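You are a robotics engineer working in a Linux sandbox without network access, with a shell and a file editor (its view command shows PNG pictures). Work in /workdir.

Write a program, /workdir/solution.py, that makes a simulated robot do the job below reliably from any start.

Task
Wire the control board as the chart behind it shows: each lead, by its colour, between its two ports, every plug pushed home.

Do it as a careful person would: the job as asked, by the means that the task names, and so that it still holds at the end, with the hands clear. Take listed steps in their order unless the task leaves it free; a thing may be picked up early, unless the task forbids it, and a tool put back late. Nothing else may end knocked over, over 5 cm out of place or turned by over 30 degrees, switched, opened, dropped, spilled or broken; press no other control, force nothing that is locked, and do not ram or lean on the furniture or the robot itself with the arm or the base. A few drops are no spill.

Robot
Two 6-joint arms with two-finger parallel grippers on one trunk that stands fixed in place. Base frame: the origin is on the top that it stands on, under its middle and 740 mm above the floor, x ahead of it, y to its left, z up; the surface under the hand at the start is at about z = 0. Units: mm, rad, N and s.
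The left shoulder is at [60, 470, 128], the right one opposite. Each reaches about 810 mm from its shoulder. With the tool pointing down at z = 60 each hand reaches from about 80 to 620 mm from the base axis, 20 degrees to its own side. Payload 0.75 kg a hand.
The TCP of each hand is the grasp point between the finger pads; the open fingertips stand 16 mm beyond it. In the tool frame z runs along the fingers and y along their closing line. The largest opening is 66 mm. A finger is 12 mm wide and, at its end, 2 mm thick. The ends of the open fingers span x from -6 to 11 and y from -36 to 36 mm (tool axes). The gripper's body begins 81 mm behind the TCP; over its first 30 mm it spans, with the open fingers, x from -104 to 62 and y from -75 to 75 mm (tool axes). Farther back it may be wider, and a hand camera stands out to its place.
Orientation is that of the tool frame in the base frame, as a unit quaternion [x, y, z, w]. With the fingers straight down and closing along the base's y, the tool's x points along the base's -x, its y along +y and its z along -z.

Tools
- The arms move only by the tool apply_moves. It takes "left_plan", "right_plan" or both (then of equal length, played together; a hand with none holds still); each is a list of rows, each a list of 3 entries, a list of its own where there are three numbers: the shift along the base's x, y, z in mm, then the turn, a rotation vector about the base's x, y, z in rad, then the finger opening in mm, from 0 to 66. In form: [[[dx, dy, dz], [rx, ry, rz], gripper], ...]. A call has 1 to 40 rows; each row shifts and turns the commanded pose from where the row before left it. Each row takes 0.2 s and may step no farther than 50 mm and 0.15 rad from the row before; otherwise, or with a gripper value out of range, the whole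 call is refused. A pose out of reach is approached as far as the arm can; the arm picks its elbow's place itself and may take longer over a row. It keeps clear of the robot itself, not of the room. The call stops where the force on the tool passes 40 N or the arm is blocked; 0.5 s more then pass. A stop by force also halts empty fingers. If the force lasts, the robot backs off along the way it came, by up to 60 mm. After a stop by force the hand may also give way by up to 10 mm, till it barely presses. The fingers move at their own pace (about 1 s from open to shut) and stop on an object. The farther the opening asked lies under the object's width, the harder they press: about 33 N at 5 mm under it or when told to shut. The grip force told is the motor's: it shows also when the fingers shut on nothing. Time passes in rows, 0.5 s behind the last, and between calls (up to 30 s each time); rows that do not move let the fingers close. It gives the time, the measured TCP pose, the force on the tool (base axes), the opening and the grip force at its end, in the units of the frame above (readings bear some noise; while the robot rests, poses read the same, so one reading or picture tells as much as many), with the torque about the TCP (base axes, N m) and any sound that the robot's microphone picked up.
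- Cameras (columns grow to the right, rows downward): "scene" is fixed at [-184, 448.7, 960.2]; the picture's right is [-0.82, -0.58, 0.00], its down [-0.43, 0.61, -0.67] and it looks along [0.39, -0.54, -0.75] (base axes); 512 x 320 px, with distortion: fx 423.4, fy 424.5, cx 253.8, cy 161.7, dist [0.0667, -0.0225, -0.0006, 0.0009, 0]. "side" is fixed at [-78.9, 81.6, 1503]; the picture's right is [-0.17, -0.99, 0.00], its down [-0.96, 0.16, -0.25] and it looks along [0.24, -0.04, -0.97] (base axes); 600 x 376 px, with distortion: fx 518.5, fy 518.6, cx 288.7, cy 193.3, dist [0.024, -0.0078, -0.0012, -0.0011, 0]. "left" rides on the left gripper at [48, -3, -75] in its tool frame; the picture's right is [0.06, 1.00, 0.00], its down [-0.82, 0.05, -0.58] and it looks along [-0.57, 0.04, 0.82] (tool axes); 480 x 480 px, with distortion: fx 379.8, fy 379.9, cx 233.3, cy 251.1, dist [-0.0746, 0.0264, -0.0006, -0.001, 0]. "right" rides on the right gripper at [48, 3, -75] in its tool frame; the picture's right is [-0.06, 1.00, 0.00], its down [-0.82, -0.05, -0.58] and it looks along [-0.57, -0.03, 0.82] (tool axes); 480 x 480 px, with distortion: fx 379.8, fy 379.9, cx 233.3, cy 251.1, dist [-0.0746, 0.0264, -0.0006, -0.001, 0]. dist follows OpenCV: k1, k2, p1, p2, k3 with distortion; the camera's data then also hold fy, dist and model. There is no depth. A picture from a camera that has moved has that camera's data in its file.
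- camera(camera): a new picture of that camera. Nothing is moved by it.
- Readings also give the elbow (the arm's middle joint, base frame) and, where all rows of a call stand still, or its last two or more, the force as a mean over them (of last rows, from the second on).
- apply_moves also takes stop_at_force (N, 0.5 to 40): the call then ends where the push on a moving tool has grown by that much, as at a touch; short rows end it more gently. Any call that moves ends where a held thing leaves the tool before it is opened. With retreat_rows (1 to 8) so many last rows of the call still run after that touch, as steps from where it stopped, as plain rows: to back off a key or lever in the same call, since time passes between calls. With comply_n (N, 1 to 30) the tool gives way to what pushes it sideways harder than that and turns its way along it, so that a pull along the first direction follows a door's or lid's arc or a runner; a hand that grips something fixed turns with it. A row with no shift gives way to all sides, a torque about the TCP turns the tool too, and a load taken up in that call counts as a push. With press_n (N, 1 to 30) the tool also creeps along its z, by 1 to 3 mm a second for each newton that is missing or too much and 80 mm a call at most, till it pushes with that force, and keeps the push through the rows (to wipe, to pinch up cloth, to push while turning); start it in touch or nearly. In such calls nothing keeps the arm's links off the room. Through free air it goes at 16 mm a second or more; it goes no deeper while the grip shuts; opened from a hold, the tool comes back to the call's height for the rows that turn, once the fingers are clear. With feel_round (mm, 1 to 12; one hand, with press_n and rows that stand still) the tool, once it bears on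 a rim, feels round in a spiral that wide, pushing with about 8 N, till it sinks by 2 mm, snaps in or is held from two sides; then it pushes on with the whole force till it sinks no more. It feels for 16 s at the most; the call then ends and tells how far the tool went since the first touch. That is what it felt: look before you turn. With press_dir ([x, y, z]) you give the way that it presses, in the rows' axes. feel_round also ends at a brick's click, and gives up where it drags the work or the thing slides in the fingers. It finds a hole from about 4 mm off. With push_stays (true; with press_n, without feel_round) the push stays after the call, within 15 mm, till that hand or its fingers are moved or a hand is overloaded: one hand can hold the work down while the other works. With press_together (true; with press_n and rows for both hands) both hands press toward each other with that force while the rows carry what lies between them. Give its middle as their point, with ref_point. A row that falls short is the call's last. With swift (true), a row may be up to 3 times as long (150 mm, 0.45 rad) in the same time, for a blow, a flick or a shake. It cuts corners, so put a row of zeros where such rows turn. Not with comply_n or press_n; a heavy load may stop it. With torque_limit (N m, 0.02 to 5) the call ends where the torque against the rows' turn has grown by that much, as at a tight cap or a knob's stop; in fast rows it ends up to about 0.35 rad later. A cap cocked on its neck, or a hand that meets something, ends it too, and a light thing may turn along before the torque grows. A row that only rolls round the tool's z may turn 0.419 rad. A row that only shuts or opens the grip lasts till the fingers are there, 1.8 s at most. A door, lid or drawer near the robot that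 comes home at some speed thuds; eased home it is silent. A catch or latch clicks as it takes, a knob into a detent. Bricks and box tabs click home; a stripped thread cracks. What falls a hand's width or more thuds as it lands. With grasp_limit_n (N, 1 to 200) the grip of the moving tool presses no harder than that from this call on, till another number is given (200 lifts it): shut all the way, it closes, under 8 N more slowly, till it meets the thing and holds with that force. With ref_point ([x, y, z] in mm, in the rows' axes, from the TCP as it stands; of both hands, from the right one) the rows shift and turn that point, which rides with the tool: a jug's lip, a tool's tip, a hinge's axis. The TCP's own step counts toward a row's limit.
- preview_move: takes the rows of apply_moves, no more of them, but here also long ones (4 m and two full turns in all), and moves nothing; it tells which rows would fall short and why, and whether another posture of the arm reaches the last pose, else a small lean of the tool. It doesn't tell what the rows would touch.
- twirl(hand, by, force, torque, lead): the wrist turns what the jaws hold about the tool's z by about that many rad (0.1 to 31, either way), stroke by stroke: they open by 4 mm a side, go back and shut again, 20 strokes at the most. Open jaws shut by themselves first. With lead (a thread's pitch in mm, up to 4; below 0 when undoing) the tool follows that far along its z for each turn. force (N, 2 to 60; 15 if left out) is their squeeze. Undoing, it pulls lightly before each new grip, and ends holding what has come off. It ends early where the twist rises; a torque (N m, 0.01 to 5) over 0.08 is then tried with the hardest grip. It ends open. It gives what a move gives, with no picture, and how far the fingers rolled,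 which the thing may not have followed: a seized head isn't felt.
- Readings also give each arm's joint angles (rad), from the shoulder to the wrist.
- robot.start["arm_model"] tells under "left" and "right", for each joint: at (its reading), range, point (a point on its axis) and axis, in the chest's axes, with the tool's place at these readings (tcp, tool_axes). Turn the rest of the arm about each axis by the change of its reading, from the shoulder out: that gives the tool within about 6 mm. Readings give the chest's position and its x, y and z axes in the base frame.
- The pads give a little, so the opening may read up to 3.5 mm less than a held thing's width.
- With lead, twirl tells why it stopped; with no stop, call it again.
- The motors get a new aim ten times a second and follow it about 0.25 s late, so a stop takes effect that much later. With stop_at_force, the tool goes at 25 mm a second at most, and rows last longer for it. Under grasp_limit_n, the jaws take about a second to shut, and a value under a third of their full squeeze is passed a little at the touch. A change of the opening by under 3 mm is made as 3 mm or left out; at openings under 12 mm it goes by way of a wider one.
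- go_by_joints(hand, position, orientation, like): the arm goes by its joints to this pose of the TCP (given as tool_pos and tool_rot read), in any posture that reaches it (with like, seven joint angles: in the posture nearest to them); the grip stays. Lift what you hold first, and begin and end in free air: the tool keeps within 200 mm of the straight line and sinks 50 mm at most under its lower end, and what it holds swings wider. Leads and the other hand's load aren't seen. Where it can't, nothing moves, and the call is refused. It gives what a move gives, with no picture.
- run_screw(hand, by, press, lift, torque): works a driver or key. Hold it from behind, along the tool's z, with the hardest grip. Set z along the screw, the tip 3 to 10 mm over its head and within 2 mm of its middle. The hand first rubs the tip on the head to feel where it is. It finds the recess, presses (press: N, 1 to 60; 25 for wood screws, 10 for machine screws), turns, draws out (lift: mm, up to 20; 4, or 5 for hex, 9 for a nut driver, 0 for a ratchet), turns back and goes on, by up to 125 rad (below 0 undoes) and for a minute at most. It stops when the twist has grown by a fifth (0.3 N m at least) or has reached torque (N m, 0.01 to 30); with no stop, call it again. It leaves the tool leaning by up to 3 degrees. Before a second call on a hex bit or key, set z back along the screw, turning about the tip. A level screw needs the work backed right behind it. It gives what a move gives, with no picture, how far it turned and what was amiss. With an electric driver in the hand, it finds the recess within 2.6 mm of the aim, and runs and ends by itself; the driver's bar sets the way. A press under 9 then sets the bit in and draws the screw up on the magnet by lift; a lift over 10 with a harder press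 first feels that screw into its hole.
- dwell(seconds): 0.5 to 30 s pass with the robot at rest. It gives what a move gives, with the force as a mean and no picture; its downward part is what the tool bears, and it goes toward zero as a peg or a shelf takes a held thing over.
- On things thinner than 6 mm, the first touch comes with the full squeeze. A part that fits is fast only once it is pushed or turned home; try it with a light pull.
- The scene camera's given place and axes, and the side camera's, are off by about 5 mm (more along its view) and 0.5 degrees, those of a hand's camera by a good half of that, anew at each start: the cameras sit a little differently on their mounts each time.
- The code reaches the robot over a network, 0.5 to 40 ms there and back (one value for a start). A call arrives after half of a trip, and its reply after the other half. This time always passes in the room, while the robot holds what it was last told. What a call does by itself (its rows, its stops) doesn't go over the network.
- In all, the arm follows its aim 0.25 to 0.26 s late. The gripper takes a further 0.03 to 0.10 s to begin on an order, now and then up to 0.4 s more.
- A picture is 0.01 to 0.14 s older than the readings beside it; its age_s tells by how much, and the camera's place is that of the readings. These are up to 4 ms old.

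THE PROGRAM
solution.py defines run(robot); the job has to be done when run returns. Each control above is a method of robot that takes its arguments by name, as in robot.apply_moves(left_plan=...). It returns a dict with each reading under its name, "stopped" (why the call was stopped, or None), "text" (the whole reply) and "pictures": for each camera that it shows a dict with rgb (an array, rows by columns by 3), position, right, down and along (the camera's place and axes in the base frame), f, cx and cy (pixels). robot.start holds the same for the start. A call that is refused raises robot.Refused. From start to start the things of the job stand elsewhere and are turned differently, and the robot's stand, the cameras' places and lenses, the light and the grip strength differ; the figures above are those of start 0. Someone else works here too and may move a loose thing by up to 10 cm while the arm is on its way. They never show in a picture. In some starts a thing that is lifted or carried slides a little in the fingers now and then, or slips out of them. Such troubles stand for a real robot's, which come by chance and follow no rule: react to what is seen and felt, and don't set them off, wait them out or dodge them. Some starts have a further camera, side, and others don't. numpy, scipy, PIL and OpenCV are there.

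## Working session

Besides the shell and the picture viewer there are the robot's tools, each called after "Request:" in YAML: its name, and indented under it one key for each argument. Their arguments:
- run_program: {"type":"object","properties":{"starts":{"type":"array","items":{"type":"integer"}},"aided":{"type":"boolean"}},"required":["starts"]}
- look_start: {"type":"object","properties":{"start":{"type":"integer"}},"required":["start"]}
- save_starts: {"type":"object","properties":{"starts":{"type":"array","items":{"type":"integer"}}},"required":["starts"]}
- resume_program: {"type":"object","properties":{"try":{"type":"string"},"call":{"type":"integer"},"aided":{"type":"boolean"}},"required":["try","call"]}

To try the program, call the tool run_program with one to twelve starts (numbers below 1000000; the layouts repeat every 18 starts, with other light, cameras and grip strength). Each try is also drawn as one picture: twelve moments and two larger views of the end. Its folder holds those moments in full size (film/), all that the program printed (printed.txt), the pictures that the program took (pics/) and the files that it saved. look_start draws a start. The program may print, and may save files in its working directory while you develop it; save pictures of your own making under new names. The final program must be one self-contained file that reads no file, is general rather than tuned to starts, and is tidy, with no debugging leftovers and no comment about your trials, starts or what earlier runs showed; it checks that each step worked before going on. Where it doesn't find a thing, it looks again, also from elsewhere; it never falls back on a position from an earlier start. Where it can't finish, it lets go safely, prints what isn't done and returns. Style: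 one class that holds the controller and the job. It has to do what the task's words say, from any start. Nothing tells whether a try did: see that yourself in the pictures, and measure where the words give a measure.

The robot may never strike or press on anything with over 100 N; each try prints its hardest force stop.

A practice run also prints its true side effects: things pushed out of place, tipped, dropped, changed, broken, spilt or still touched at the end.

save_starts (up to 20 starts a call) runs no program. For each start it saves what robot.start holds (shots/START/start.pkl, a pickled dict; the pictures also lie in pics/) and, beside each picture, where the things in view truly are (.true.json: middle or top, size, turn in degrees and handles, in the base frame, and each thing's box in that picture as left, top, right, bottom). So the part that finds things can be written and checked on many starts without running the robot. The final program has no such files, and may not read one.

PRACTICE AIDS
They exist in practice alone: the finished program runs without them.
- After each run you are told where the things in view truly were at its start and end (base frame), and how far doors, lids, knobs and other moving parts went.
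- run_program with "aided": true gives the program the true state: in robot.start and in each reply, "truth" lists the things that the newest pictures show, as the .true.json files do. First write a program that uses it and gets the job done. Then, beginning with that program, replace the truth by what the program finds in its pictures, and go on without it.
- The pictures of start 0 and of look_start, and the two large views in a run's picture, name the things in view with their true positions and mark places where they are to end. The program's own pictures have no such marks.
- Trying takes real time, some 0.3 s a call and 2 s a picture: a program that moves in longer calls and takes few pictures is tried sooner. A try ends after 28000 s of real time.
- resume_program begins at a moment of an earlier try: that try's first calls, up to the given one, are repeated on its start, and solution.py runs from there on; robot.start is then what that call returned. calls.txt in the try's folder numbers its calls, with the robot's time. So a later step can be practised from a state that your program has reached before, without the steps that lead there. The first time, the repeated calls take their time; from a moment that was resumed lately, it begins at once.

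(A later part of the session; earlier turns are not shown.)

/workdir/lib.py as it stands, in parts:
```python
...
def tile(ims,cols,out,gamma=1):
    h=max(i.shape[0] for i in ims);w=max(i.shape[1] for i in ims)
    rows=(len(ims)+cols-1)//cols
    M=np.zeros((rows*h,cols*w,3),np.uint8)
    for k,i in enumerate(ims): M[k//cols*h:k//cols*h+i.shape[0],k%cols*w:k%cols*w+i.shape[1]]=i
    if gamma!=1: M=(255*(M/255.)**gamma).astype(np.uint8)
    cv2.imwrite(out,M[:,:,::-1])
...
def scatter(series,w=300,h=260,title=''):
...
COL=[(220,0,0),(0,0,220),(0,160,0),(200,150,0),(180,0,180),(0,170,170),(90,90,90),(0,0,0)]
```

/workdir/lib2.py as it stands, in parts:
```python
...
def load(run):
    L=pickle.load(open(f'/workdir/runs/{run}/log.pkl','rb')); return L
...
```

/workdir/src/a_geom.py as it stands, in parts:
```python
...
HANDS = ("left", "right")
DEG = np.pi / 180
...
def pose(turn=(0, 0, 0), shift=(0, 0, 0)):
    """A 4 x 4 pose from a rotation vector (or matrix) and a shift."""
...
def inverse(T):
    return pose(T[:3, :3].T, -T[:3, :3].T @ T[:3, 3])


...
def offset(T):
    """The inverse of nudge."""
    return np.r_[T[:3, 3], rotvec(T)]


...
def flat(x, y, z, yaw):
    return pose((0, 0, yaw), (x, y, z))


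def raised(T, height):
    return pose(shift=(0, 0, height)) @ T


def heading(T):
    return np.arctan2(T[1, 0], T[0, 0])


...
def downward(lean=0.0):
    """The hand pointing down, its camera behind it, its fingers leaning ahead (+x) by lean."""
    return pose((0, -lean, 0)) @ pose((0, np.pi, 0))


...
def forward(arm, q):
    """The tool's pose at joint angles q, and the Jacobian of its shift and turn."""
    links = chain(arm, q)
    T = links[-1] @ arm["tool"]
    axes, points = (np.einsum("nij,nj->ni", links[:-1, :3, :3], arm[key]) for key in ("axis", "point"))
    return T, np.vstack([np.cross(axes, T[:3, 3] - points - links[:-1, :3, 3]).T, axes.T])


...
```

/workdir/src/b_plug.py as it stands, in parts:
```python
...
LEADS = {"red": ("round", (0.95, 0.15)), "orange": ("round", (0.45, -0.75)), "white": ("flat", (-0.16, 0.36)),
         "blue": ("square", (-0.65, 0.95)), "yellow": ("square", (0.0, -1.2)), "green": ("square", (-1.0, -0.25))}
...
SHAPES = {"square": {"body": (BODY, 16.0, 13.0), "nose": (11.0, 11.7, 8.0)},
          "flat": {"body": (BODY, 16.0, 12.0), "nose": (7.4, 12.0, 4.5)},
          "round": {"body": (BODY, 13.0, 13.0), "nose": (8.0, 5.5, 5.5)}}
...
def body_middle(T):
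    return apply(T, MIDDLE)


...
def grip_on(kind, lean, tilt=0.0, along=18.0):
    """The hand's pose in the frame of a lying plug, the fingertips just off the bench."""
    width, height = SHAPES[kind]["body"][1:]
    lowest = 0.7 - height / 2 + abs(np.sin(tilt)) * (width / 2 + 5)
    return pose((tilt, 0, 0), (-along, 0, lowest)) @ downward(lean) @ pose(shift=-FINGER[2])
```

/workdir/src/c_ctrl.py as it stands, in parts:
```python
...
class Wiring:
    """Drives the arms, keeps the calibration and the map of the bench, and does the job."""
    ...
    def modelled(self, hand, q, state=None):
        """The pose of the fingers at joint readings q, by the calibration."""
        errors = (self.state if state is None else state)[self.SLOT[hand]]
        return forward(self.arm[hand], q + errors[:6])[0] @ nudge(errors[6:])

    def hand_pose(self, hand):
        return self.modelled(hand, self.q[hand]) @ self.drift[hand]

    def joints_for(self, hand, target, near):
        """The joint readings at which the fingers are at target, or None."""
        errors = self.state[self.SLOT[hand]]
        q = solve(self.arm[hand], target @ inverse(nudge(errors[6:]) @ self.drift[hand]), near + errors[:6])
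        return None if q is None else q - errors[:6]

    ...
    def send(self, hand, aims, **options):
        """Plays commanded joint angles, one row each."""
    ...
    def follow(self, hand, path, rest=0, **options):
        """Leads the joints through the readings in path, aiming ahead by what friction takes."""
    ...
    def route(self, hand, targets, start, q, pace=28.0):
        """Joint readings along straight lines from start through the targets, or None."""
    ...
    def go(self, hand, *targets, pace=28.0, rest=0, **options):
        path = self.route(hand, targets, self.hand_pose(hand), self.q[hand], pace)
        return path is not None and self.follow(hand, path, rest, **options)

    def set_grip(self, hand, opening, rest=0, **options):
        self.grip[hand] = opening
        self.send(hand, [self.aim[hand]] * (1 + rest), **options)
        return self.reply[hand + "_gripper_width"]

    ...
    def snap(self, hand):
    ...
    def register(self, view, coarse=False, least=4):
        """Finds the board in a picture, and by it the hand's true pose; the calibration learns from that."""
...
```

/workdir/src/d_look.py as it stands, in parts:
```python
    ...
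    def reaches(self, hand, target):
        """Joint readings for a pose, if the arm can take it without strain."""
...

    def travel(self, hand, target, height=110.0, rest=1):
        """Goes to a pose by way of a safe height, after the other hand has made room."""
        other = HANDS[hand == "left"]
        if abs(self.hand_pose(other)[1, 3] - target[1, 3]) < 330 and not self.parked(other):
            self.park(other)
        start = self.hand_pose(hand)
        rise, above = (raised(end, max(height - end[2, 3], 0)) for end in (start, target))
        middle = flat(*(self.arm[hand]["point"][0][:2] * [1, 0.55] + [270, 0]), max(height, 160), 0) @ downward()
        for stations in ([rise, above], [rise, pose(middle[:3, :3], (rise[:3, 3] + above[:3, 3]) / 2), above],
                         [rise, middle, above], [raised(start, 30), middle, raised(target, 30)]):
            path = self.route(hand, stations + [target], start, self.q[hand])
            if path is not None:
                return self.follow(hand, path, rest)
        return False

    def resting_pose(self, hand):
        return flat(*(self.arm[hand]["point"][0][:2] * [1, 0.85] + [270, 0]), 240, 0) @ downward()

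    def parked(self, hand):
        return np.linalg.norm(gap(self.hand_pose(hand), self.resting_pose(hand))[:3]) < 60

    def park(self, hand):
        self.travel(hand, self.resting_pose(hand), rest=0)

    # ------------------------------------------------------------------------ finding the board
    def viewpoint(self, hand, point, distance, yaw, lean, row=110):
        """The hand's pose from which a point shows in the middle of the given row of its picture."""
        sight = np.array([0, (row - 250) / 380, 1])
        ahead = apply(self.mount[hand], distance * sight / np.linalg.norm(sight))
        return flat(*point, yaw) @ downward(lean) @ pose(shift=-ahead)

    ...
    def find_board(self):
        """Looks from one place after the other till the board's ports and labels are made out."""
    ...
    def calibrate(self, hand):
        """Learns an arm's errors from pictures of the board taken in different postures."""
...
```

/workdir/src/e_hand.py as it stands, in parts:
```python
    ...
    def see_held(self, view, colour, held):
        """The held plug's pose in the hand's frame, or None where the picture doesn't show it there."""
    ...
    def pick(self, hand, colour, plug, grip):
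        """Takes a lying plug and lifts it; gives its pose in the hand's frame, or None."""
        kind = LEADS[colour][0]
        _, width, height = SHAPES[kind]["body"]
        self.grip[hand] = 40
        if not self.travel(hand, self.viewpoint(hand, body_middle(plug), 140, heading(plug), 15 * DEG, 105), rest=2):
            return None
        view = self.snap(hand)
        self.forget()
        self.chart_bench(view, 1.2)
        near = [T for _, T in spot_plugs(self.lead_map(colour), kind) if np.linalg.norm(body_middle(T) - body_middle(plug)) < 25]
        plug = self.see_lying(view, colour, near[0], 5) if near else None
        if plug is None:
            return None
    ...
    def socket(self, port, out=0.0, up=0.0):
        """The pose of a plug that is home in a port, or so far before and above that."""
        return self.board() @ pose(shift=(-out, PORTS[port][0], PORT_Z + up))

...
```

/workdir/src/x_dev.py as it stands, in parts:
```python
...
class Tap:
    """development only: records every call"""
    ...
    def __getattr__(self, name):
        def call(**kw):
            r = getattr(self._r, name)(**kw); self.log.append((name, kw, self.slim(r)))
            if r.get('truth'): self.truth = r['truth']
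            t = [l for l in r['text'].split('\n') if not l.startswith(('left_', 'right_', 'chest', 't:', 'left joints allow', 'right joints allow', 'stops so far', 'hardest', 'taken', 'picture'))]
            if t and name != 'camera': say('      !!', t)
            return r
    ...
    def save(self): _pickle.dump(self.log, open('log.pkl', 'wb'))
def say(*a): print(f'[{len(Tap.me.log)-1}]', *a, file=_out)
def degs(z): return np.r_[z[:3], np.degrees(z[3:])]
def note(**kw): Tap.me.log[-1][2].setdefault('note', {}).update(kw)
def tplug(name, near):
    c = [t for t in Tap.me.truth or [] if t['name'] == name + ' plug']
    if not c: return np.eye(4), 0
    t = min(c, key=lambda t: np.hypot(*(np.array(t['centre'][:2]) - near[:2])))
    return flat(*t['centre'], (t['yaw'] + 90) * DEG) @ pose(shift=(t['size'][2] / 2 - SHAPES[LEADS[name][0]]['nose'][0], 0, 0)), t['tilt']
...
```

Request:
run_program:
  starts: [2,3]

```text
start 2: the program ran to its end; ended at 702 s after 608 calls; force stops 0; side effects: none; picture: runs/010_start2/film.png
truly, at the start (base frame, mm): red lead middle [302.0, 133.0, 3.0]; red plug middle [303.0, 264.0, 6.0], turned -1.0 degrees; red plug middle [301.0, 3.0, 6.0], turned 179.0 degrees; blue lead middle [183.0, 108.0, 3.0]; blue plug middle [181.0, 241.0, 7.0], turned 1.0 degrees; blue plug middle [186.0, -24.0, 7.0], turned -179.0 degrees; white lead middle [350.0, 191.0, 3.0]; white plug middle [343.0, 321.0, 6.0], turned 3.0 degrees; white plug middle [357.0, 60.0, 6.0], turned -177.0 degrees; orange lead middle [358.0, -277.0, 3.0]; orange plug middle [347.0, -146.0, 6.0], turned 5.0 degrees; orange plug middle [368.0, -407.0, 6.0], turned -175.0 degrees; yellow lead middle [180.0, -196.0, 3.0]; yellow plug middle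 [131.0, -73.0, 7.0], turned 22.0 degrees; yellow plug middle [229.0, -319.0, 7.0], turned -158.0 degrees; green lead middle [305.0, -264.0, 3.0]
truly, at the end (base frame, mm): red lead middle [302.0, 133.0, 3.0]; red plug middle [303.0, 264.0, 6.0], turned -1.0 degrees; red plug middle [301.0, 3.0, 6.0], turned 179.0 degrees; blue lead middle [183.0, 108.0, 3.0]; blue plug middle [181.0, 241.0, 7.0], turned 1.0 degrees; blue plug middle [186.0, -24.0, 7.0], turned -179.0 degrees; white lead middle [350.0, 191.0, 3.0]; white plug middle [343.0, 321.0, 6.0], turned 3.0 degrees; white plug middle [357.0, 60.0, 6.0], turned -177.0 degrees; orange lead middle [358.0, -277.0, 3.0]; orange plug middle [347.0, -146.0, 6.0], turned 5.0 degrees; orange plug middle [368.0, -407.0, 6.0], turned -175.0 degrees; yellow lead middle [180.0, -196.0, 3.0]; yellow plug middle [131.0, -73.0, 7.0], turned 22.0 degrees; yellow plug middle [229.0, -319.0, 7.0], turned -158.0 degrees; green lead middle [305.0, -264.0, 3.0]

start 3: the program ran to its end; ended at 693 s after 608 calls; force stops 0; side effects: none; picture: runs/010_start3/film.png
truly, at the start (base frame, mm): red lead middle [330.0, 20.0, 3.0]; red plug middle [380.0, 141.0, 6.0], turned -22.0 degrees; red plug middle [281.0, -101.0, 6.0], turned 158.0 degrees; blue lead middle [161.0, -51.0, 3.0]; blue plug middle [138.0, 79.0, 7.0], turned 10.0 degrees; blue plug middle [185.0, -182.0, 7.0], turned -170.0 degrees; white lead middle [363.0, 85.0, 4.0]; white plug middle [354.0, 216.0, 6.0], turned 7.0 degrees; white plug middle [384.0, -43.0, 6.0], turned -173.0 degrees; orange lead middle [361.0, -261.0, 3.0]; orange plug middle [362.0, -130.0, 6.0], turned 0.0 degrees; orange plug middle [360.0, -391.0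, 6.0], turned 180.0 degrees; yellow lead middle [322.0, -302.0, 3.0]; yellow plug middle [321.0, -170.0, 7.0], turned 0.0 degrees; yellow plug middle [323.0, -435.0, 7.0], turned -180.0 degrees; green lead middle [373.0, -390.0, 3.0]
truly, at the end (base frame, mm): red lead middle [330.0, 20.0, 3.0]; red plug middle [380.0, 141.0, 6.0], turned -22.0 degrees; red plug middle [281.0, -101.0, 6.0], turned 158.0 degrees; blue lead middle [161.0, -51.0, 3.0]; blue plug middle [138.0, 79.0, 7.0], turned 10.0 degrees; blue plug middle [185.0, -182.0, 7.0], turned -170.0 degrees; white lead middle [363.0, 85.0, 4.0]; white plug middle [354.0, 216.0, 6.0], turned 7.0 degrees; white plug middle [384.0, -43.0, 6.0], turned -173.0 degrees; orange lead middle [361.0, -261.0, 3.0]; orange plug middle [362.0, -130.0, 6.0], turned 0.0 degrees; orange plug middle [360.0, -391.0, 6.0], turned 180.0 degrees; yellow lead middle [322.0, -302.0, 3.0]; yellow plug middle [321.0, -170.0, 7.0], turned 0.0 degrees; yellow plug middle [323.0, -435.0, 7.0], turned -180.0 degrees; green lead middle [373.0, -390.0, 3.0]
```

```bash
cd /workdir && cat > t_h.py <<'E'
from lib2 import *
from lib import scatter,COL
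S=[[] for _ in range(15)]
for n,s in enumerate((2,3)):
    D,arm=pickle.load(open(f'runs/010_start{s}/D.pkl','rb'))
    for k,y in enumerate((290,40,-150)):
        for j in range(5):
            d=[x for x in D if x['y']==y and x['j']==j]; a=np.degrees([x['aim'][j] for x in d]); q=np.degrees([x['q'][j] for x in d])
            J=forward(arm[d[0]['h']],d[0]['q'])[1]; J[:3]/=1000; t=np.array([J.T@x['F'] for x in d])
            c=COL[k+3*n]
            if n==0: S[j].append((a-a[0],q-q[0],c))
            S[5+j].append(((a-q)-(a-q).mean(),t[:,j]-t[:,j].mean(),c))
            print(s,y,j,'band %.2f'%np.ptp(a-q),'tau %.2f %.2f'%(t[:,j].min(),t[:,j].max()),'K %.0f'%np.polyfit((a-q)*DEG,-t[:,j],1)[0],end=' | ')
        print()
tile([scatter(x,310,300,str(k)) for k,x in enumerate(S[:10])],5,'v/a.png')
E
python3 t_h.py
```

```text
2 290 0 band 0.60 tau -0.31 0.29 K 28 | 2 290 1 band 1.94 tau -0.56 0.97 K 31 | 2 290 2 band 1.03 tau -1.75 1.70 K 227 | 2 290 3 band 1.27 tau -0.08 0.16 K 6 | 2 290 4 band 0.96 tau -0.40 0.47 K 29 | 
2 40 0 band 0.53 tau -0.37 0.24 K 39 | 2 40 1 band 2.62 tau -0.94 1.40 K 29 | 2 40 2 band 1.23 tau -2.13 2.02 K 202 | 2 40 3 band 0.70 tau -0.16 0.18 K 5 | 2 40 4 band 1.28 tau -1.10 1.13 K 64 | 
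2 -150 0 band 0.60 tau -0.49 0.19 K 49 | 2 -150 1 band 2.49 tau -0.70 1.11 K 34 | 2 -150 2 band 0.92 tau -1.62 1.47 K 185 | 2 -150 3 band 0.93 tau -0.16 0.12 K 9 | 2 -150 4 band 1.01 tau -0.42 0.46 K 36 | 
3 290 0 band 0.75 tau -0.31 0.27 K 19 | 3 290 1 band 2.10 tau -0.61 0.89 K 34 | 3 290 2 band 0.82 tau -1.64 1.30 K 219 | 3 290 3 band 0.83 tau -0.10 0.12 K 12 | 3 290 4 band 1.14 tau -0.58 0.45 K 33 | 
3 40 0 band 0.54 tau -0.53 0.37 K 25 | 3 40 1 band 2.95 tau -1.12 1.45 K 30 | 3 40 2 band 0.63 tau -1.80 1.52 K 204 | 3 40 3 band 0.82 tau -0.17 0.16 K 11 | 3 40 4 band 1.12 tau -0.88 0.83 K 75 | 
3 -150 0 band 0.53 tau -0.31 0.32 K 45 | 3 -150 1 band 2.49 tau -0.96 1.23 K 32 | 3 -150 2 band 0.95 tau -1.67 1.42 K 196 | 3 -150 3 band 0.80 tau -0.17 0.14 K 9 | 3 -150 4 band 1.10 tau -0.59 0.34 K 47 | 
```

View /workdir/v/a.png

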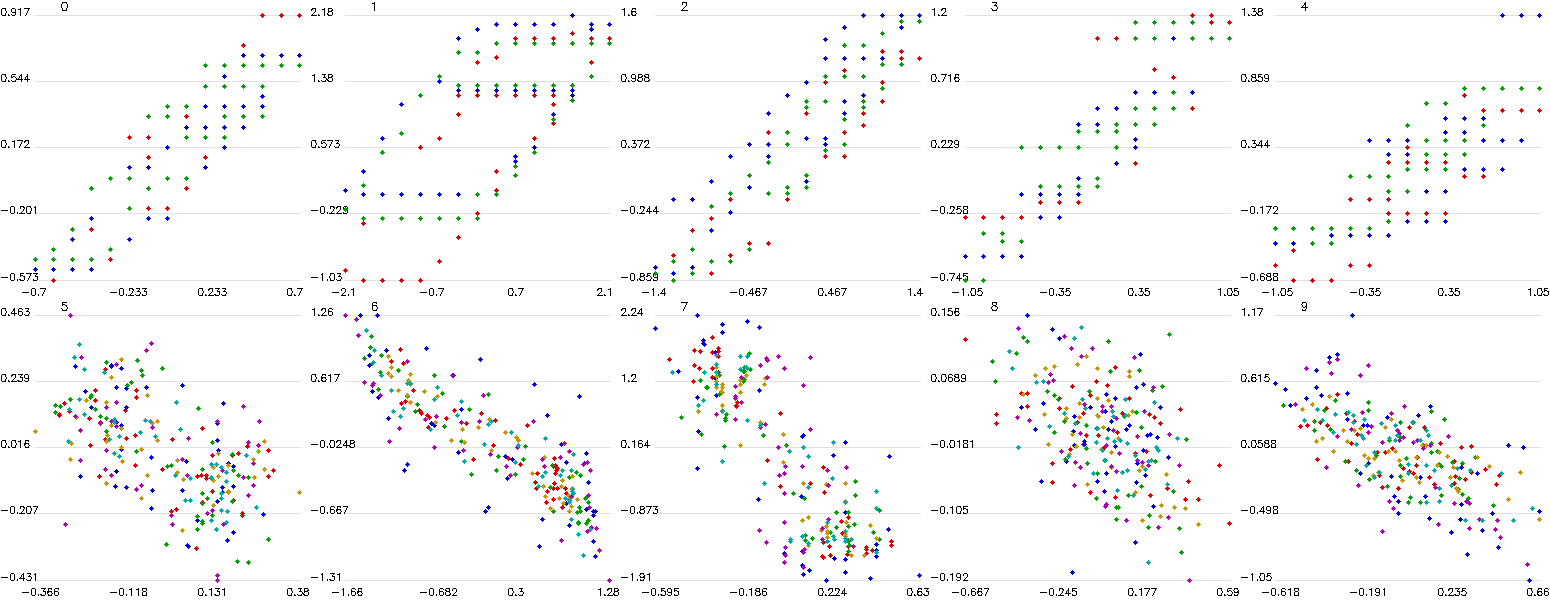

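```bash
cd /workdir && python3 - <<'E'
from lib2 import *
for s in (2,3):
    D,arm=pickle.load(open(f'runs/010_start{s}/D.pkl','rb'))
    for y in (40,-150):
        for j in range(5):
            d=[x for x in D if x['y']==y and x['j']==j]; Q=np.array([x['q'] for x in d]); dq=np.round(np.diff(Q[:,j])*1000).astype(int)
            oth=np.abs(np.diff(Q,axis=0)); oth[:,j]=0
            print(s,y,j,'step',round((d[1]['aim'][j]-d[0]['aim'][j])*1000,1),*dq[:7],'|',*dq[7:21],'|',*dq[21:33],'|',*dq[33:],' oth',(oth>.0015).sum(0))
print(np.array([x['T'][:3,3] for x in D if x['y']==40 and x['j']==1])[6:14].T, np.diff([x['t'] for x in D[:6]]))
E
```

```text
2 40 0 step 1.7 0 1 4 0 3 4 0 | 0 0 0 -2 -3 -2 -2 -2 0 -1 -4 -2 -1 -2 | 0 0 0 2 1 2 0 4 1 2 2 2 | 0 0 -2 0 -2 -2  oth [ 0  3  2  1  1 10]
2 40 1 step 5.2 0 7 3 7 4 14 1 | 0 2 -2 0 0 0 -1 -2 -9 -3 -2 -7 -7 -4 | -1 0 0 0 0 0 0 0 8 2 7 5 | 0 0 0 0 0 0  oth [ 0  0  8 12 16  6]
2 40 2 step 3.5 1 6 5 3 6 5 2 | 0 0 0 -2 -2 -7 -2 -8 0 -2 -4 -3 0 -11 | -1 1 6 3 4 5 2 1 0 6 1 6 | 0 0 0 -4 -2 -3  oth [ 0  5  0  8 14  8]
2 40 3 step 2.6 2 3 4 0 9 0 0 | 0 0 0 0 -9 0 0 -11 0 0 0 -8 0 0 | 0 0 0 5 0 5 0 4 0 3 4 0 | 0 0 0 -4 0 0  oth [0 1 7 0 7 3]
2 40 4 step 2.6 0 0 3 0 0 4 17 | 0 0 -14 0 0 -3 0 0 0 -13 0 -1 0 0 | 0 0 0 1 0 0 2 0 0 11 0 0 | 0 1 0 -3 0 0  oth [0 5 4 3 0 1]
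2 -150 0 step 1.7 0 4 0 2 0 5 0 | 0 0 0 0 0 -4 -1 0 -6 0 -1 -4 -2 -1 | 0 0 0 1 4 2 1 4 0 2 0 3 | 0 0 0 -2 0 -1  oth [0 4 3 1 3 6]
2 -150 1 step 5.2 0 6 3 7 4 5 7 | 0 0 0 0 0 0 -2 0 -5 -4 -8 -4 -7 -5 | -2 0 0 0 0 0 0 5 4 5 7 7 | 0 0 0 0 0 0  oth [ 1  0  0 13 10  6]
2 -150 2 step 3.5 0 6 1 7 2 4 7 | 0 -2 -2 0 -5 -5 -4 -5 -2 -3 -2 -7 -2 -2 | -1 1 2 0 2 9 0 3 4 5 2 7 | -2 0 -4 0 -7 -3  oth [ 0  5  0  7 13  8]
2 -150 3 step 2.6 4 5 0 0 9 0 0 | 0 2 0 -2 0 -12 0 -2 0 0 0 -11 0 -6 | 0 5 0 7 0 0 0 8 0 0 4 9 | 0 0 0 -13 -1 0  oth [ 0  2  6  0  7 11]
2 -150 4 step 2.6 5 0 0 9 0 0 0 | 0 0 0 0 -7 0 2 -7 0 0 -7 0 0 0 | 0 -2 0 2 0 1 7 0 0 4 2 5 | 0 0 -2 0 -12 0  oth [0 0 1 3 0 4]
3 40 0 step 1.7 1 2 2 3 2 2 2 | 0 0 0 -4 -2 0 0 -1 -2 -4 0 -3 -2 -2 | 0 0 0 0 2 2 2 3 4 1 2 0 | 2 0 -2 0 -2 -3  oth [ 0  4  8  9  4 12]
3 40 1 step 5.2 1 4 10 0 6 3 11 | 0 1 0 -1 0 0 0 -7 -2 -2 -3 -9 -4 -8 | 0 -2 0 0 0 0 0 2 1 9 4 7 | 0 0 0 0 0 0  oth [ 1  0  5 14 16  6]
3 40 2 step 3.5 5 5 4 -2 7 7 0 | -2 -2 -1 -2 -5 -4 -3 -9 -4 -1 -2 -4 -5 -2 | 0 4 2 1 9 0 7 0 7 5 2 0 | 0 0 -5 -4 -1 -7  oth [ 3  4  0 15 18  9]
3 40 3 step 2.6 0 1 6 0 8 0 0 | 0 0 0 0 -10 0 -5 0 -2 -5 0 0 -9 0 | 0 0 0 7 0 0 7 0 0 7 0 7 | 0 0 -5 0 0 -11  oth [ 3  1 11  0 10  3]
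3 40 4 step 2.6 0 7 0 0 10 2 0 | 0 0 0 -7 0 0 0 -16 0 2 0 0 -9 0 | 0 0 4 2 0 0 0 5 0 3 0 13 | 1 0 -8 0 0 -6  oth [ 1  1  8 12  0  6]
3 -150 0 step 1.7 1 2 2 3 0 2 0 | 0 0 0 0 -2 -3 0 -2 0 -2 -1 -2 -2 -2 | -1 0 0 1 2 4 0 1 4 0 2 0 | 1 0 0 -1 0 -4  oth [ 0  2  4  1  4 12]
3 -150 1 step 5.2 0 5 2 11 5 2 7 | 0 0 0 0 0 0 -2 -2 -9 0 -8 -9 0 -11 | 0 0 0 0 0 0 4 3 7 6 5 5 | 0 0 0 0 0 0  oth [ 2  0  3 12 20  9]
3 -150 2 step 3.5 5 2 2 2 3 4 1 | 0 2 -2 -3 -2 -5 -4 -1 -6 -1 -2 -4 -7 -1 | 0 0 1 7 0 0 6 7 0 5 3 0 | 2 -2 2 -2 -1 -7  oth [ 0  4  0 11 18 15]
3 -150 3 step 2.6 0 0 5 0 5 0 6 | 0 -2 0 0 -11 0 0 0 -10 0 -2 0 -10 0 | 0 0 7 0 0 7 0 0 5 7 0 0 | 0 0 0 2 -13 0  oth [ 0  2  5  0  8 13]
3 -150 4 step 2.6 0 0 0 0 14 0 4 | 0 -2 -2 0 0 -14 0 2 0 -7 -3 0 0 -4 | 0 0 0 2 0 9 0 0 0 0 10 0 | 0 0 0 -2 -3 -2  oth [ 0  0  2  6  0 10]
[[340.5 340.3 340.1 340.2 340.3 340.6 340.5 340.5]
 [ 39.   40.   39.8  39.7  39.7  40.   39.3  39.4]
 [ 66.9  61.6  61.5  61.5  61.6  61.9  61.   61.2]] [1.2 1.1 1.1 1.1 1.1]
```

```bash
cd /workdir && for s in 13 16 17; do echo == $s; grep -E "PLUG|start|RESULT|AGAIN|gripped|blocked|stopped in|out of" runs/009_start$s/out.txt | sed -E 's/the commanded pose is now the measured one//; s/\(the readings are from after the stop\)//; s/stopped in row//; s/the (left|right) tool went since the first touch//; s/it sank and bears again, or is held from two sides/sank/; s/hand out of reach, approached as far as the arm can//; s/the force on the tool passed its limit//' | cut -c1-130; done
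```

```text
== 13
[58] PLUG white 5 left [327.3 -26. ] [ 1.   0.9  0.8 -0.2  1.3  1. ]
[68]    gripped 15.0 [-1.  -0.  -0.5 -0.   0.  -0. ]
[76]  start [-2.4 -1.  -0.2 -0.2  0.3 -0. ]
[77]  RESULT False [-1.2 -5.7 -4.1 -0.8  1.8 -2.1] t 3.8 [-9.45, 2.96, 0.32]
[97]  start [-1.8  1.9 -0.8 -0.   0.2 -0.1]
[98]  RESULT False [-0.7 -5.3  1.9 -0.6  2.1 -1.9] t 4.2 [-10.87, 5.02, -0.91]
[119]  start [-1.3  0.7 -1.2  0.1 -0.1 -0.1]
[120]       !! ['left : row 8 (row 8: joint 2 at its end (1 is at the shoulder); short by 0.0 mm and 0.0 rad)']
[120]  RESULT False [ -1.1 -21.5   9.3  -1.3   2.2  -2.8] t 2.1 [-18.08, 9.79, 0.51]
[123] PLUG orange 6 right [387.5 -30.9] [ 1.   0.6  1.3 -0.3  1.1  1.1]
[124]       !! ['right : row 14 (row 14: the arm would meet the other arm; short by 23.0 mm and 0.105 rad)']
[125] PLUG orange 8 right [ 394.  -326.1] [ 0.8  0.4  1.7 -0.3  0.9  1. ]
[130]    blocked 7 [-5.2, 0.6, 17.3]
[132] PLUG blue 2 left [193.7 244.8] [ 0.8  0.4  1.6 -0.3  0.9  0.9]
== 16
[59] PLUG white 3 left [369.   72.5] [ 1.   0.9  0.9 -0.2  1.3  1.1]
[68]    gripped 15.0 [-0.4  0.   0.   0.  -0.1  0. ]
[76]  start [-1.4 -0.3  0.2 -0.1 -0.3  0.3]
[77]       !! [': [16.2, 1.2, 16.7]', ' 3 (left hand): sank; ']
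[77]  RESULT False [14.7 -1.9 16.2  1.9  4.8 -0.9] t 13.0 [-14.48, 7.65, -0.66]
[79]       !! ['left : row 4 (row 4: the arm is stretched; short by 0.0 mm and 0.0 rad)']
[79]  AGAIN False [16.6 -7.2 20.5  1.7  5.6 -1.6] [-8.52, 5.34, 1.07]
[98]  start [-1.2 -0.2  1.   0.1  0.   0.2]
[99]       !! [': [2.2, -4.2, 0.0]', ' 3 (left hand):  at 40 N ; ']
[99]  RESULT False [ 15.  -10.7  16.3  -0.9   1.7  -0.4] t 4.8 [-12.63, 10.89, -0.35]
[101]       !! ['left : row 6 (row 6: the arm is stretched; short by 0.0 mm and 0.0 rad)']
[101]  AGAIN False [ 17.2 -22.5  19.3  -0.6   3.6  -1.4] [-14.25, 9.74, 2.57]
[123]  start [-0.5 -1.7  1.2 -0.4  0.4  0.2]
[124]       !! [' 11 (left hand):  at 40 N ; ']
[124]  RESULT False [ 12.  -19.5   5.5  -0.7   2.9  -0.8] t 2.5 [-14.96, 12.22, 0.33]
[126]       !! ['left : row 5 (row 5: the arm is stretched; short by 0.0 mm and 0.0 rad)']
[126]  AGAIN False [ 14.5 -29.3  12.6  -1.2   4.   -1.6] [-11.34, 7.22, 1.16]
[130] PLUG orange 6 right [324. -68.] [ 0.8  0.4  1.7 -0.3  0.9  0.9]
[131]       !! ['right : row 17 (row 17: the arm would meet the other arm; short by 14.0 mm and 0.07 rad)', 'the left wrist leant 
[132] PLUG orange 8 right [ 317.5 -357.4] [ 0.6  0.2  2.  -0.3  0.7  0.7]
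[142]    gripped 11.4 [-0.2  0.  -1.2 -0.  -0.1  0. ]
[150]  start [-0.4  0.2  0.3  0.4 -0.5 -0.1]
[151]       !! [': [10.7, 0.2, 4.5]', ' 3 (right hand): sank; ']
[151]  RESULT False [10.7  0.4  5.5  0.9  1.3  1.6] t 7.7 [-14.44, -1.97, -3.49]
[153]       !! [' 7 (right hand):  at 40 N ; ']
[153]  AGAIN False [15.4  0.6  3.   0.7  3.7  0.8] [-18.08, -6.34, 4.89]
[166]  start [-0.9  0.1 -0.5 -0.3 -0.4  0.2]
[167]       !! [': [5.7, 0.0, -3.8]', ' 3 (right hand):  at 40 N ; ']
[167]  RESULT False [  5.   -2.  -10.5  -0.8   4.3  -0.3] t 9.5 [-16.27, -2.05, 0.63]
[169]       !! [' 5 (right hand):  at 47 N ; ']
[169]  AGAIN False [  3.7  -2.  -11.   -1.5   6.1  -0.2] [-14.5, -5.59, 4.42]
[182]  start [-5.1  0.  -1.  -0.1  0.5 -0.8]
[183]       !! [' 4 (right hand):  at 40 N ; ']
[183]  RESULT False [-5.8  0.2 -0.8 -0.5  1.8 -0.7] t 1.3 [-27.57, -9.91, 7.18]
[187] PLUG blue 2 left [229.6 176.2] [ 1.   0.7  1.3 -0.2  1.1  1.1]
[188] PLUG blue 4 right [ 183.7 -109.7] [ 0.9  0.6  1.4 -0.3  1.   0.9]
[196]    gripped 15.0 [-0.3 -0.  -0.5 -0.  -0.  -0. ]
[199]       !! ['right : row 15 (row 15: the arm would meet the other arm; short by 9.0 mm and 0.087 rad)']
[203]       !! ['right : row 1 (row 1: the arm would meet the other arm; short by 18.0 mm and 0.0 rad)']
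== 17
[58] PLUG white 5 left [361.  -12.6] [ 1.   0.9  0.9 -0.2  1.3  1.1]
[68]    gripped 14.8 [ 0.5 -0.   0.  -0.   0.  -0. ]
[76]  start [-0.4  1.3 -4.2  0.2 -0.1  0.1]
[77]       !! [': [8.7, 0.5, 0.0]', 'heard: snap', ' 3 (left hand): sank; ']
[77]  RESULT True [ 8.6 -0.2 -1.1  0.6  2.1 -0.5] t 5.9 [-15.39, 11.86, -1.75]
[90]  start [-1.3  1.1  2.1  0.1  0.  -0.1]
[91]       !! [': [5.3, -0.1, -1.5]', ' 3 (left hand):  at 40 N ; ']
[91]  RESULT False [ 4.9 -1.2 -1.6  2.4  3.7 -0.7] t 9.9 [-14.77, 10.4, 0.05]
[93]       !! ['left : row 5 (row 5: the arm is stretched; short by 0.0 mm and 0.0 rad)']
[93]  AGAIN False [ 9.5 -6.2  2.4  3.   5.3 -0.6] [-15.24, 13.81, 3.16]
[109]       !! [' 2 (left hand):  at 40 N ; ']
[112] PLUG orange 6 right [ 357.7 -106. ] [ 1.   0.6  1.3 -0.3  1.1  1.1]
[113]       !! ['right : row 15 (row 15: the arm would meet the other arm; short by 9.0 mm and 0.052 rad)']
[114] PLUG orange 8 right [ 337.  -396.3] [ 0.8  0.4  1.7 -0.3  0.9  1. ]
[122]    gripped 11.3 [ 0.4  0.   2.   0.   1.5 -0. ]
[130]  start [-0.5 -0.5  0.7 -0.  -0.3 -0.2]
[131]  RESULT False [ 6.6  1.  -3.3 -0.3  1.5  0.3] t 17.6 [-11.67, -1.05, -0.61]
[133]       !! [' 8 (right hand):  at 40 N ; ']
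[133]  AGAIN False [18.9  3.6 -4.3 -1.1  2.4  0.7] [-23.27, -8.92, 1.47]
[148]  start [-2.   1.2  0.5 -0.   0.1  0.1]
[149]       !! [': [6.7, -1.9, 5.9]', ' 3 (right hand): sank; ']
[149]  RESULT False [ 9.3  1.5 14.9 -2.7  0.9  0.5] t 7.1 [-14.06, -3.86, -1.6]
[151]       !! [' 6 (right hand):  at 40 N ; ']
[151]  AGAIN False [ 9.9  3.1 17.2 -4.   3.7  1.1] [-15.1, -8.56, 2.45]
[163]       !! [' 3 (right hand):  at 40 N ; ']
[163]  start [-17.1   7.6  16.1  -1.1   0.4  -0.4]
[164]       !! [' 6 (right hand):  at 59 N ; ']
[164]  RESULT False [-4.4  9.  24.3 -3.3  1.9 -0.1] t 1.6 [-10.78, -5.58, 2.26]
[167] PLUG blue 2 left [181.3 212.7] [ 0.8  0.4  1.7 -0.2  0.9  1. ]
```

```bash
cd /workdir && python3 - <<'E'
d=open('src/d_look.py').read()
i=d.index("    def travel("); j=d.index("    def resting_pose")
d=d[:i]+'''    def swing(self, hand, target):
        """Joint readings evenly between the arm's posture and that for target, if the hand stays up on the way."""
        start, end = self.q[hand], self.reaches(hand, target)
        if end is None:
            return None
        path = list(np.linspace(start, end, 2 + int(np.max(np.abs(end - start) / [0.04, 0.04, 0.05, 0.08, 0.06, 0.08])))[1:])
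        floor = min(self.hand_pose(hand)[2, 3], target[2, 3], 90) - 3
        return path if all(self.modelled(hand, q)[2, 3] > floor for q in path) else None

    def travel(self, hand, target, height=110.0, rest=1):
        """Goes to a pose by way of a safe height, after the other hand has made room."""
        other = HANDS[hand == "left"]
        if abs(self.hand_pose(other)[1, 3] - target[1, 3]) < 400 and not self.parked(other) and not self.park(other):
            return False
        start = self.hand_pose(hand)
        rise, above = (raised(end, max(height - end[2, 3], 0)) for end in (start, target))
        middle = flat(*(self.arm[hand]["point"][0][:2] * [1, 0.55] + [270, 0]), max(height, 160), 0) @ downward()
        for stations in ([rise, above], [rise, pose(middle[:3, :3], (rise[:3, 3] + above[:3, 3]) / 2), above],
                         [rise, middle, above], [raised(start, 30), middle, raised(target, 30)]):
            path = self.route(hand, stations + [target], start, self.q[hand])
            if path is not None:
                return self.follow(hand, path, rest)
        for station in (self.resting_pose(hand), above):
            path = self.swing(hand, station)
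            if path is None or not self.follow(hand, path):
                return False
        return self.go(hand, target, rest=rest)

'''+d[j:]
d=d.replace("        self.travel(hand, self.resting_pose(hand), rest=0)","        self.travel(hand, self.resting_pose(hand), rest=0)\n        return self.parked(hand)")
open('src/d_look.py','w').write(d)
e=open('src/e_hand.py').read()
e=e.replace("self.viewpoint(hand, body_middle(plug), 140, heading(plug), 15 * DEG, 105), rest=2)","raised(plug @ grip, 50), rest=2)")
open('src/e_hand.py','w').write(e)
x=open('src/x_dev.py').read()
x=x.replace("if t and name != 'camera': say('      !!', t)","""t = ' '.join(t)
            for a, b in (('the commanded pose is now the measured one', ''), ('(the readings are from after the stop)', ''), ('tool went since the first touch', 'went'), ('it sank and bears again, or is held from two sides', 'sank'), ('hand out of reach, approached as far as the arm can', 'OOR'), ('the force on the tool passed its limit', 'FORCE'), ('stopped in row', 'row')): t = t.replace(a, b)
            if t and name != 'camera': say('      !!', t[:160])""")
open('src/x_dev.py','w').write(x)
E
cat > src/e7.py <<'E'
K=np.array([170,150,400,50,150,20.])
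def job(tap):
    w=Wiring(tap); D=[]
    for h in HANDS: w.park(h)
    first=w.find_board(); cal=set()
    second=[('orange',(6,8)),('yellow',(7,9)),('red',(0,1))][int(abs(tap.start['left_tool_pos'][0])*10)%2]
    for col,ports in (('white',(3,5)),second):
        kind=LEADS[col][0]; G=grip_on(kind,15*DEG,along=17); nose=SHAPES[kind]['nose'][0]
        tap.truth=T0=T0 if 'T0' in dir() else tap.start['truth']
        c=sorted([tplug(col,np.array(t['centre']))[0] for t in T0 if t['name']==col+' plug'],key=lambda X:-X[1,3]); opts=[]
        for P,port in zip(c,ports):
            opts+=[(w.reaches(h,w.socket(port)@G)[0],h,P,port) for h in HANDS if all(w.reaches(h,T) is not None for T in (P@G,raised(P@G,60),w.socket(port)@G,w.socket(port,55,45)@G))]
        for _,h,P,port in sorted(opts,key=lambda o:o[0])[:2]:
            if h not in cal: say('calib',h,w.calibrate(h)); cal.add(h)
            say('PLUG',col,port,h,P[:2,3],w.reaches(h,w.socket(port)@G)); H=w.pick(h,col,P,G)
            if H is not None: break
            w.set_grip(h,40)
        else: continue
        tip=lambda: degs(offset(inverse(w.socket(port))@w.hand_pose(h)@H@pose(shift=(nose,0,0))))
        def rec(tag): D.append(dict(tag=tag,col=col,h=h,i=len(tap.log)-1,aim=w.aim[h].copy(),q=w.q[h].copy(),tip=tip(),F=np.r_[w.reply.get(h+'_mean force',w.reply[h+'_force']),w.reply[h+'_torque']],t=w.reply['t'],heard=w.reply.get('heard')))
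        def jac():
            T,J=forward(w.arm[h],w.q[h]); r=T[:3,:3]@(H@pose(shift=(nose,0,0)))[:3,3]; return J[:3]+np.cross(J[3:].T,r).T
        def look():
            nonlocal H
            v=w.snap(h); n=w.register(v); X=w.see_held(v,col,H); H=H if X is None else X; T,t=tplug(col,w.socket(port)[:3,3]); say(' look',n,tip(),degs(offset(inverse(w.socket(port))@T@pose(shift=(nose,0,0))))[:3],t)
        def at(out,n): 
            for k in range(n):
                w.go(h,w.socket(port,nose+out)@inverse(H),pace=10)
                if np.abs(tip()[1:3]).max()<.7 and abs(tip()[0]+out)<1.2: break
        if not w.travel(h,w.socket(port,nose+45,8)@inverse(H),height=55): say('no way'); continue
        look(); at(14,2); look()
        for k in range(6):
            at(1.8,3); rec('before'); a=tip()
            W=np.array([1,0,0,0,1,0.]) if k%2 else np.ones(6)
            if k%2: w.follow(h,[w.q[h]+np.linalg.pinv(jac()*W)@(np.array([-a[0]+3.5,-a[1],0])*s) for s in (.33,.66,1)])
            else: w.go(h,w.socket(port,nose-3.5)@inverse(H),pace=2)
            rec('peck'); say(' PECK',k%2,a[:3],tip()[:3],w.reply[h+'_force'])
            w.go(h,w.socket(port,nose+3)@inverse(H),pace=10)
        for k in range(5):
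            at(8,1); look(); at(1.5,2); a=tip(); t0=w.reply['t']; J=jac()/1000; d=J@(J[0]/K); d[2]=0; d/=np.linalg.norm(d); d=np.array([1.,0,0])+d*(k%2); d/=np.linalg.norm(d)
            w.send(h,[w.aim[h]]*2,press_n=(4,4,2,2,4)[k],press_dir=d.tolist(),feel_round=2.5); w.aim[h],w.slack[h]=w.q[h].copy(),np.zeros(6)
            rec('feel'); say(' FEEL',k,a[:3],tip(),'%.1f'%(w.reply['t']-t0),w.reply.get(h+'_mean force'))
            if k>=3 and tip()[0]>1.5: break
            w.go(h,w.socket(port,nose+4)@inverse(H),pace=10)
        if tip()[0]>1.5:
            base=w.aim[h].copy(); J=jac(); ahead=w.joints_for(h,w.socket(port)@inverse(H),w.q[h])-w.q[h]
            for F in (5,10,15,20,25,30):
                w.send(h,[base+ahead*min(F/10,1)+J[0]/1000*F/K]*3); rec('push'); say(' PUSH',F,tip(),D[-1]['F'])
                if w.reply['stopped'] or w.reply.get('heard'): break
            if not w.reply['stopped']:
                base=w.q[h].copy(); w.send(h,[base]*3); rec('rest'); look()
                for F in ((8,0,0),(16,0,0),(8,6,0),(8,-6,0),(8,0,4),(8,0,-4),(0,0,0)):
                    if w.send(h,[base+J.T@F/1000/K]*3): rec('probe'); say(' PROBE',F,tip(),D[-1]['F'])
                    else: break
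                look()
        w.set_grip(h,26); w.go(h,raised(w.hand_pose(h),45),rest=1); v=w.snap(h); w.register(v); note(col=col,stage='end',port=port,eye2=v['eye'])
        _pickle.dump((D,w.arm),open('D.pkl','wb'))
def run(robot):
    tap=Tap(robot)
    try: job(tap)
    finally: tap.save()
E
cat src/a_geom.py src/b_plug.py src/c_ctrl.py src/d_look.py src/e_hand.py src/x_dev.py src/e7.py > solution.py; python3 -c "import solution"; rm -f out.txt
```

```text
(no output)
```

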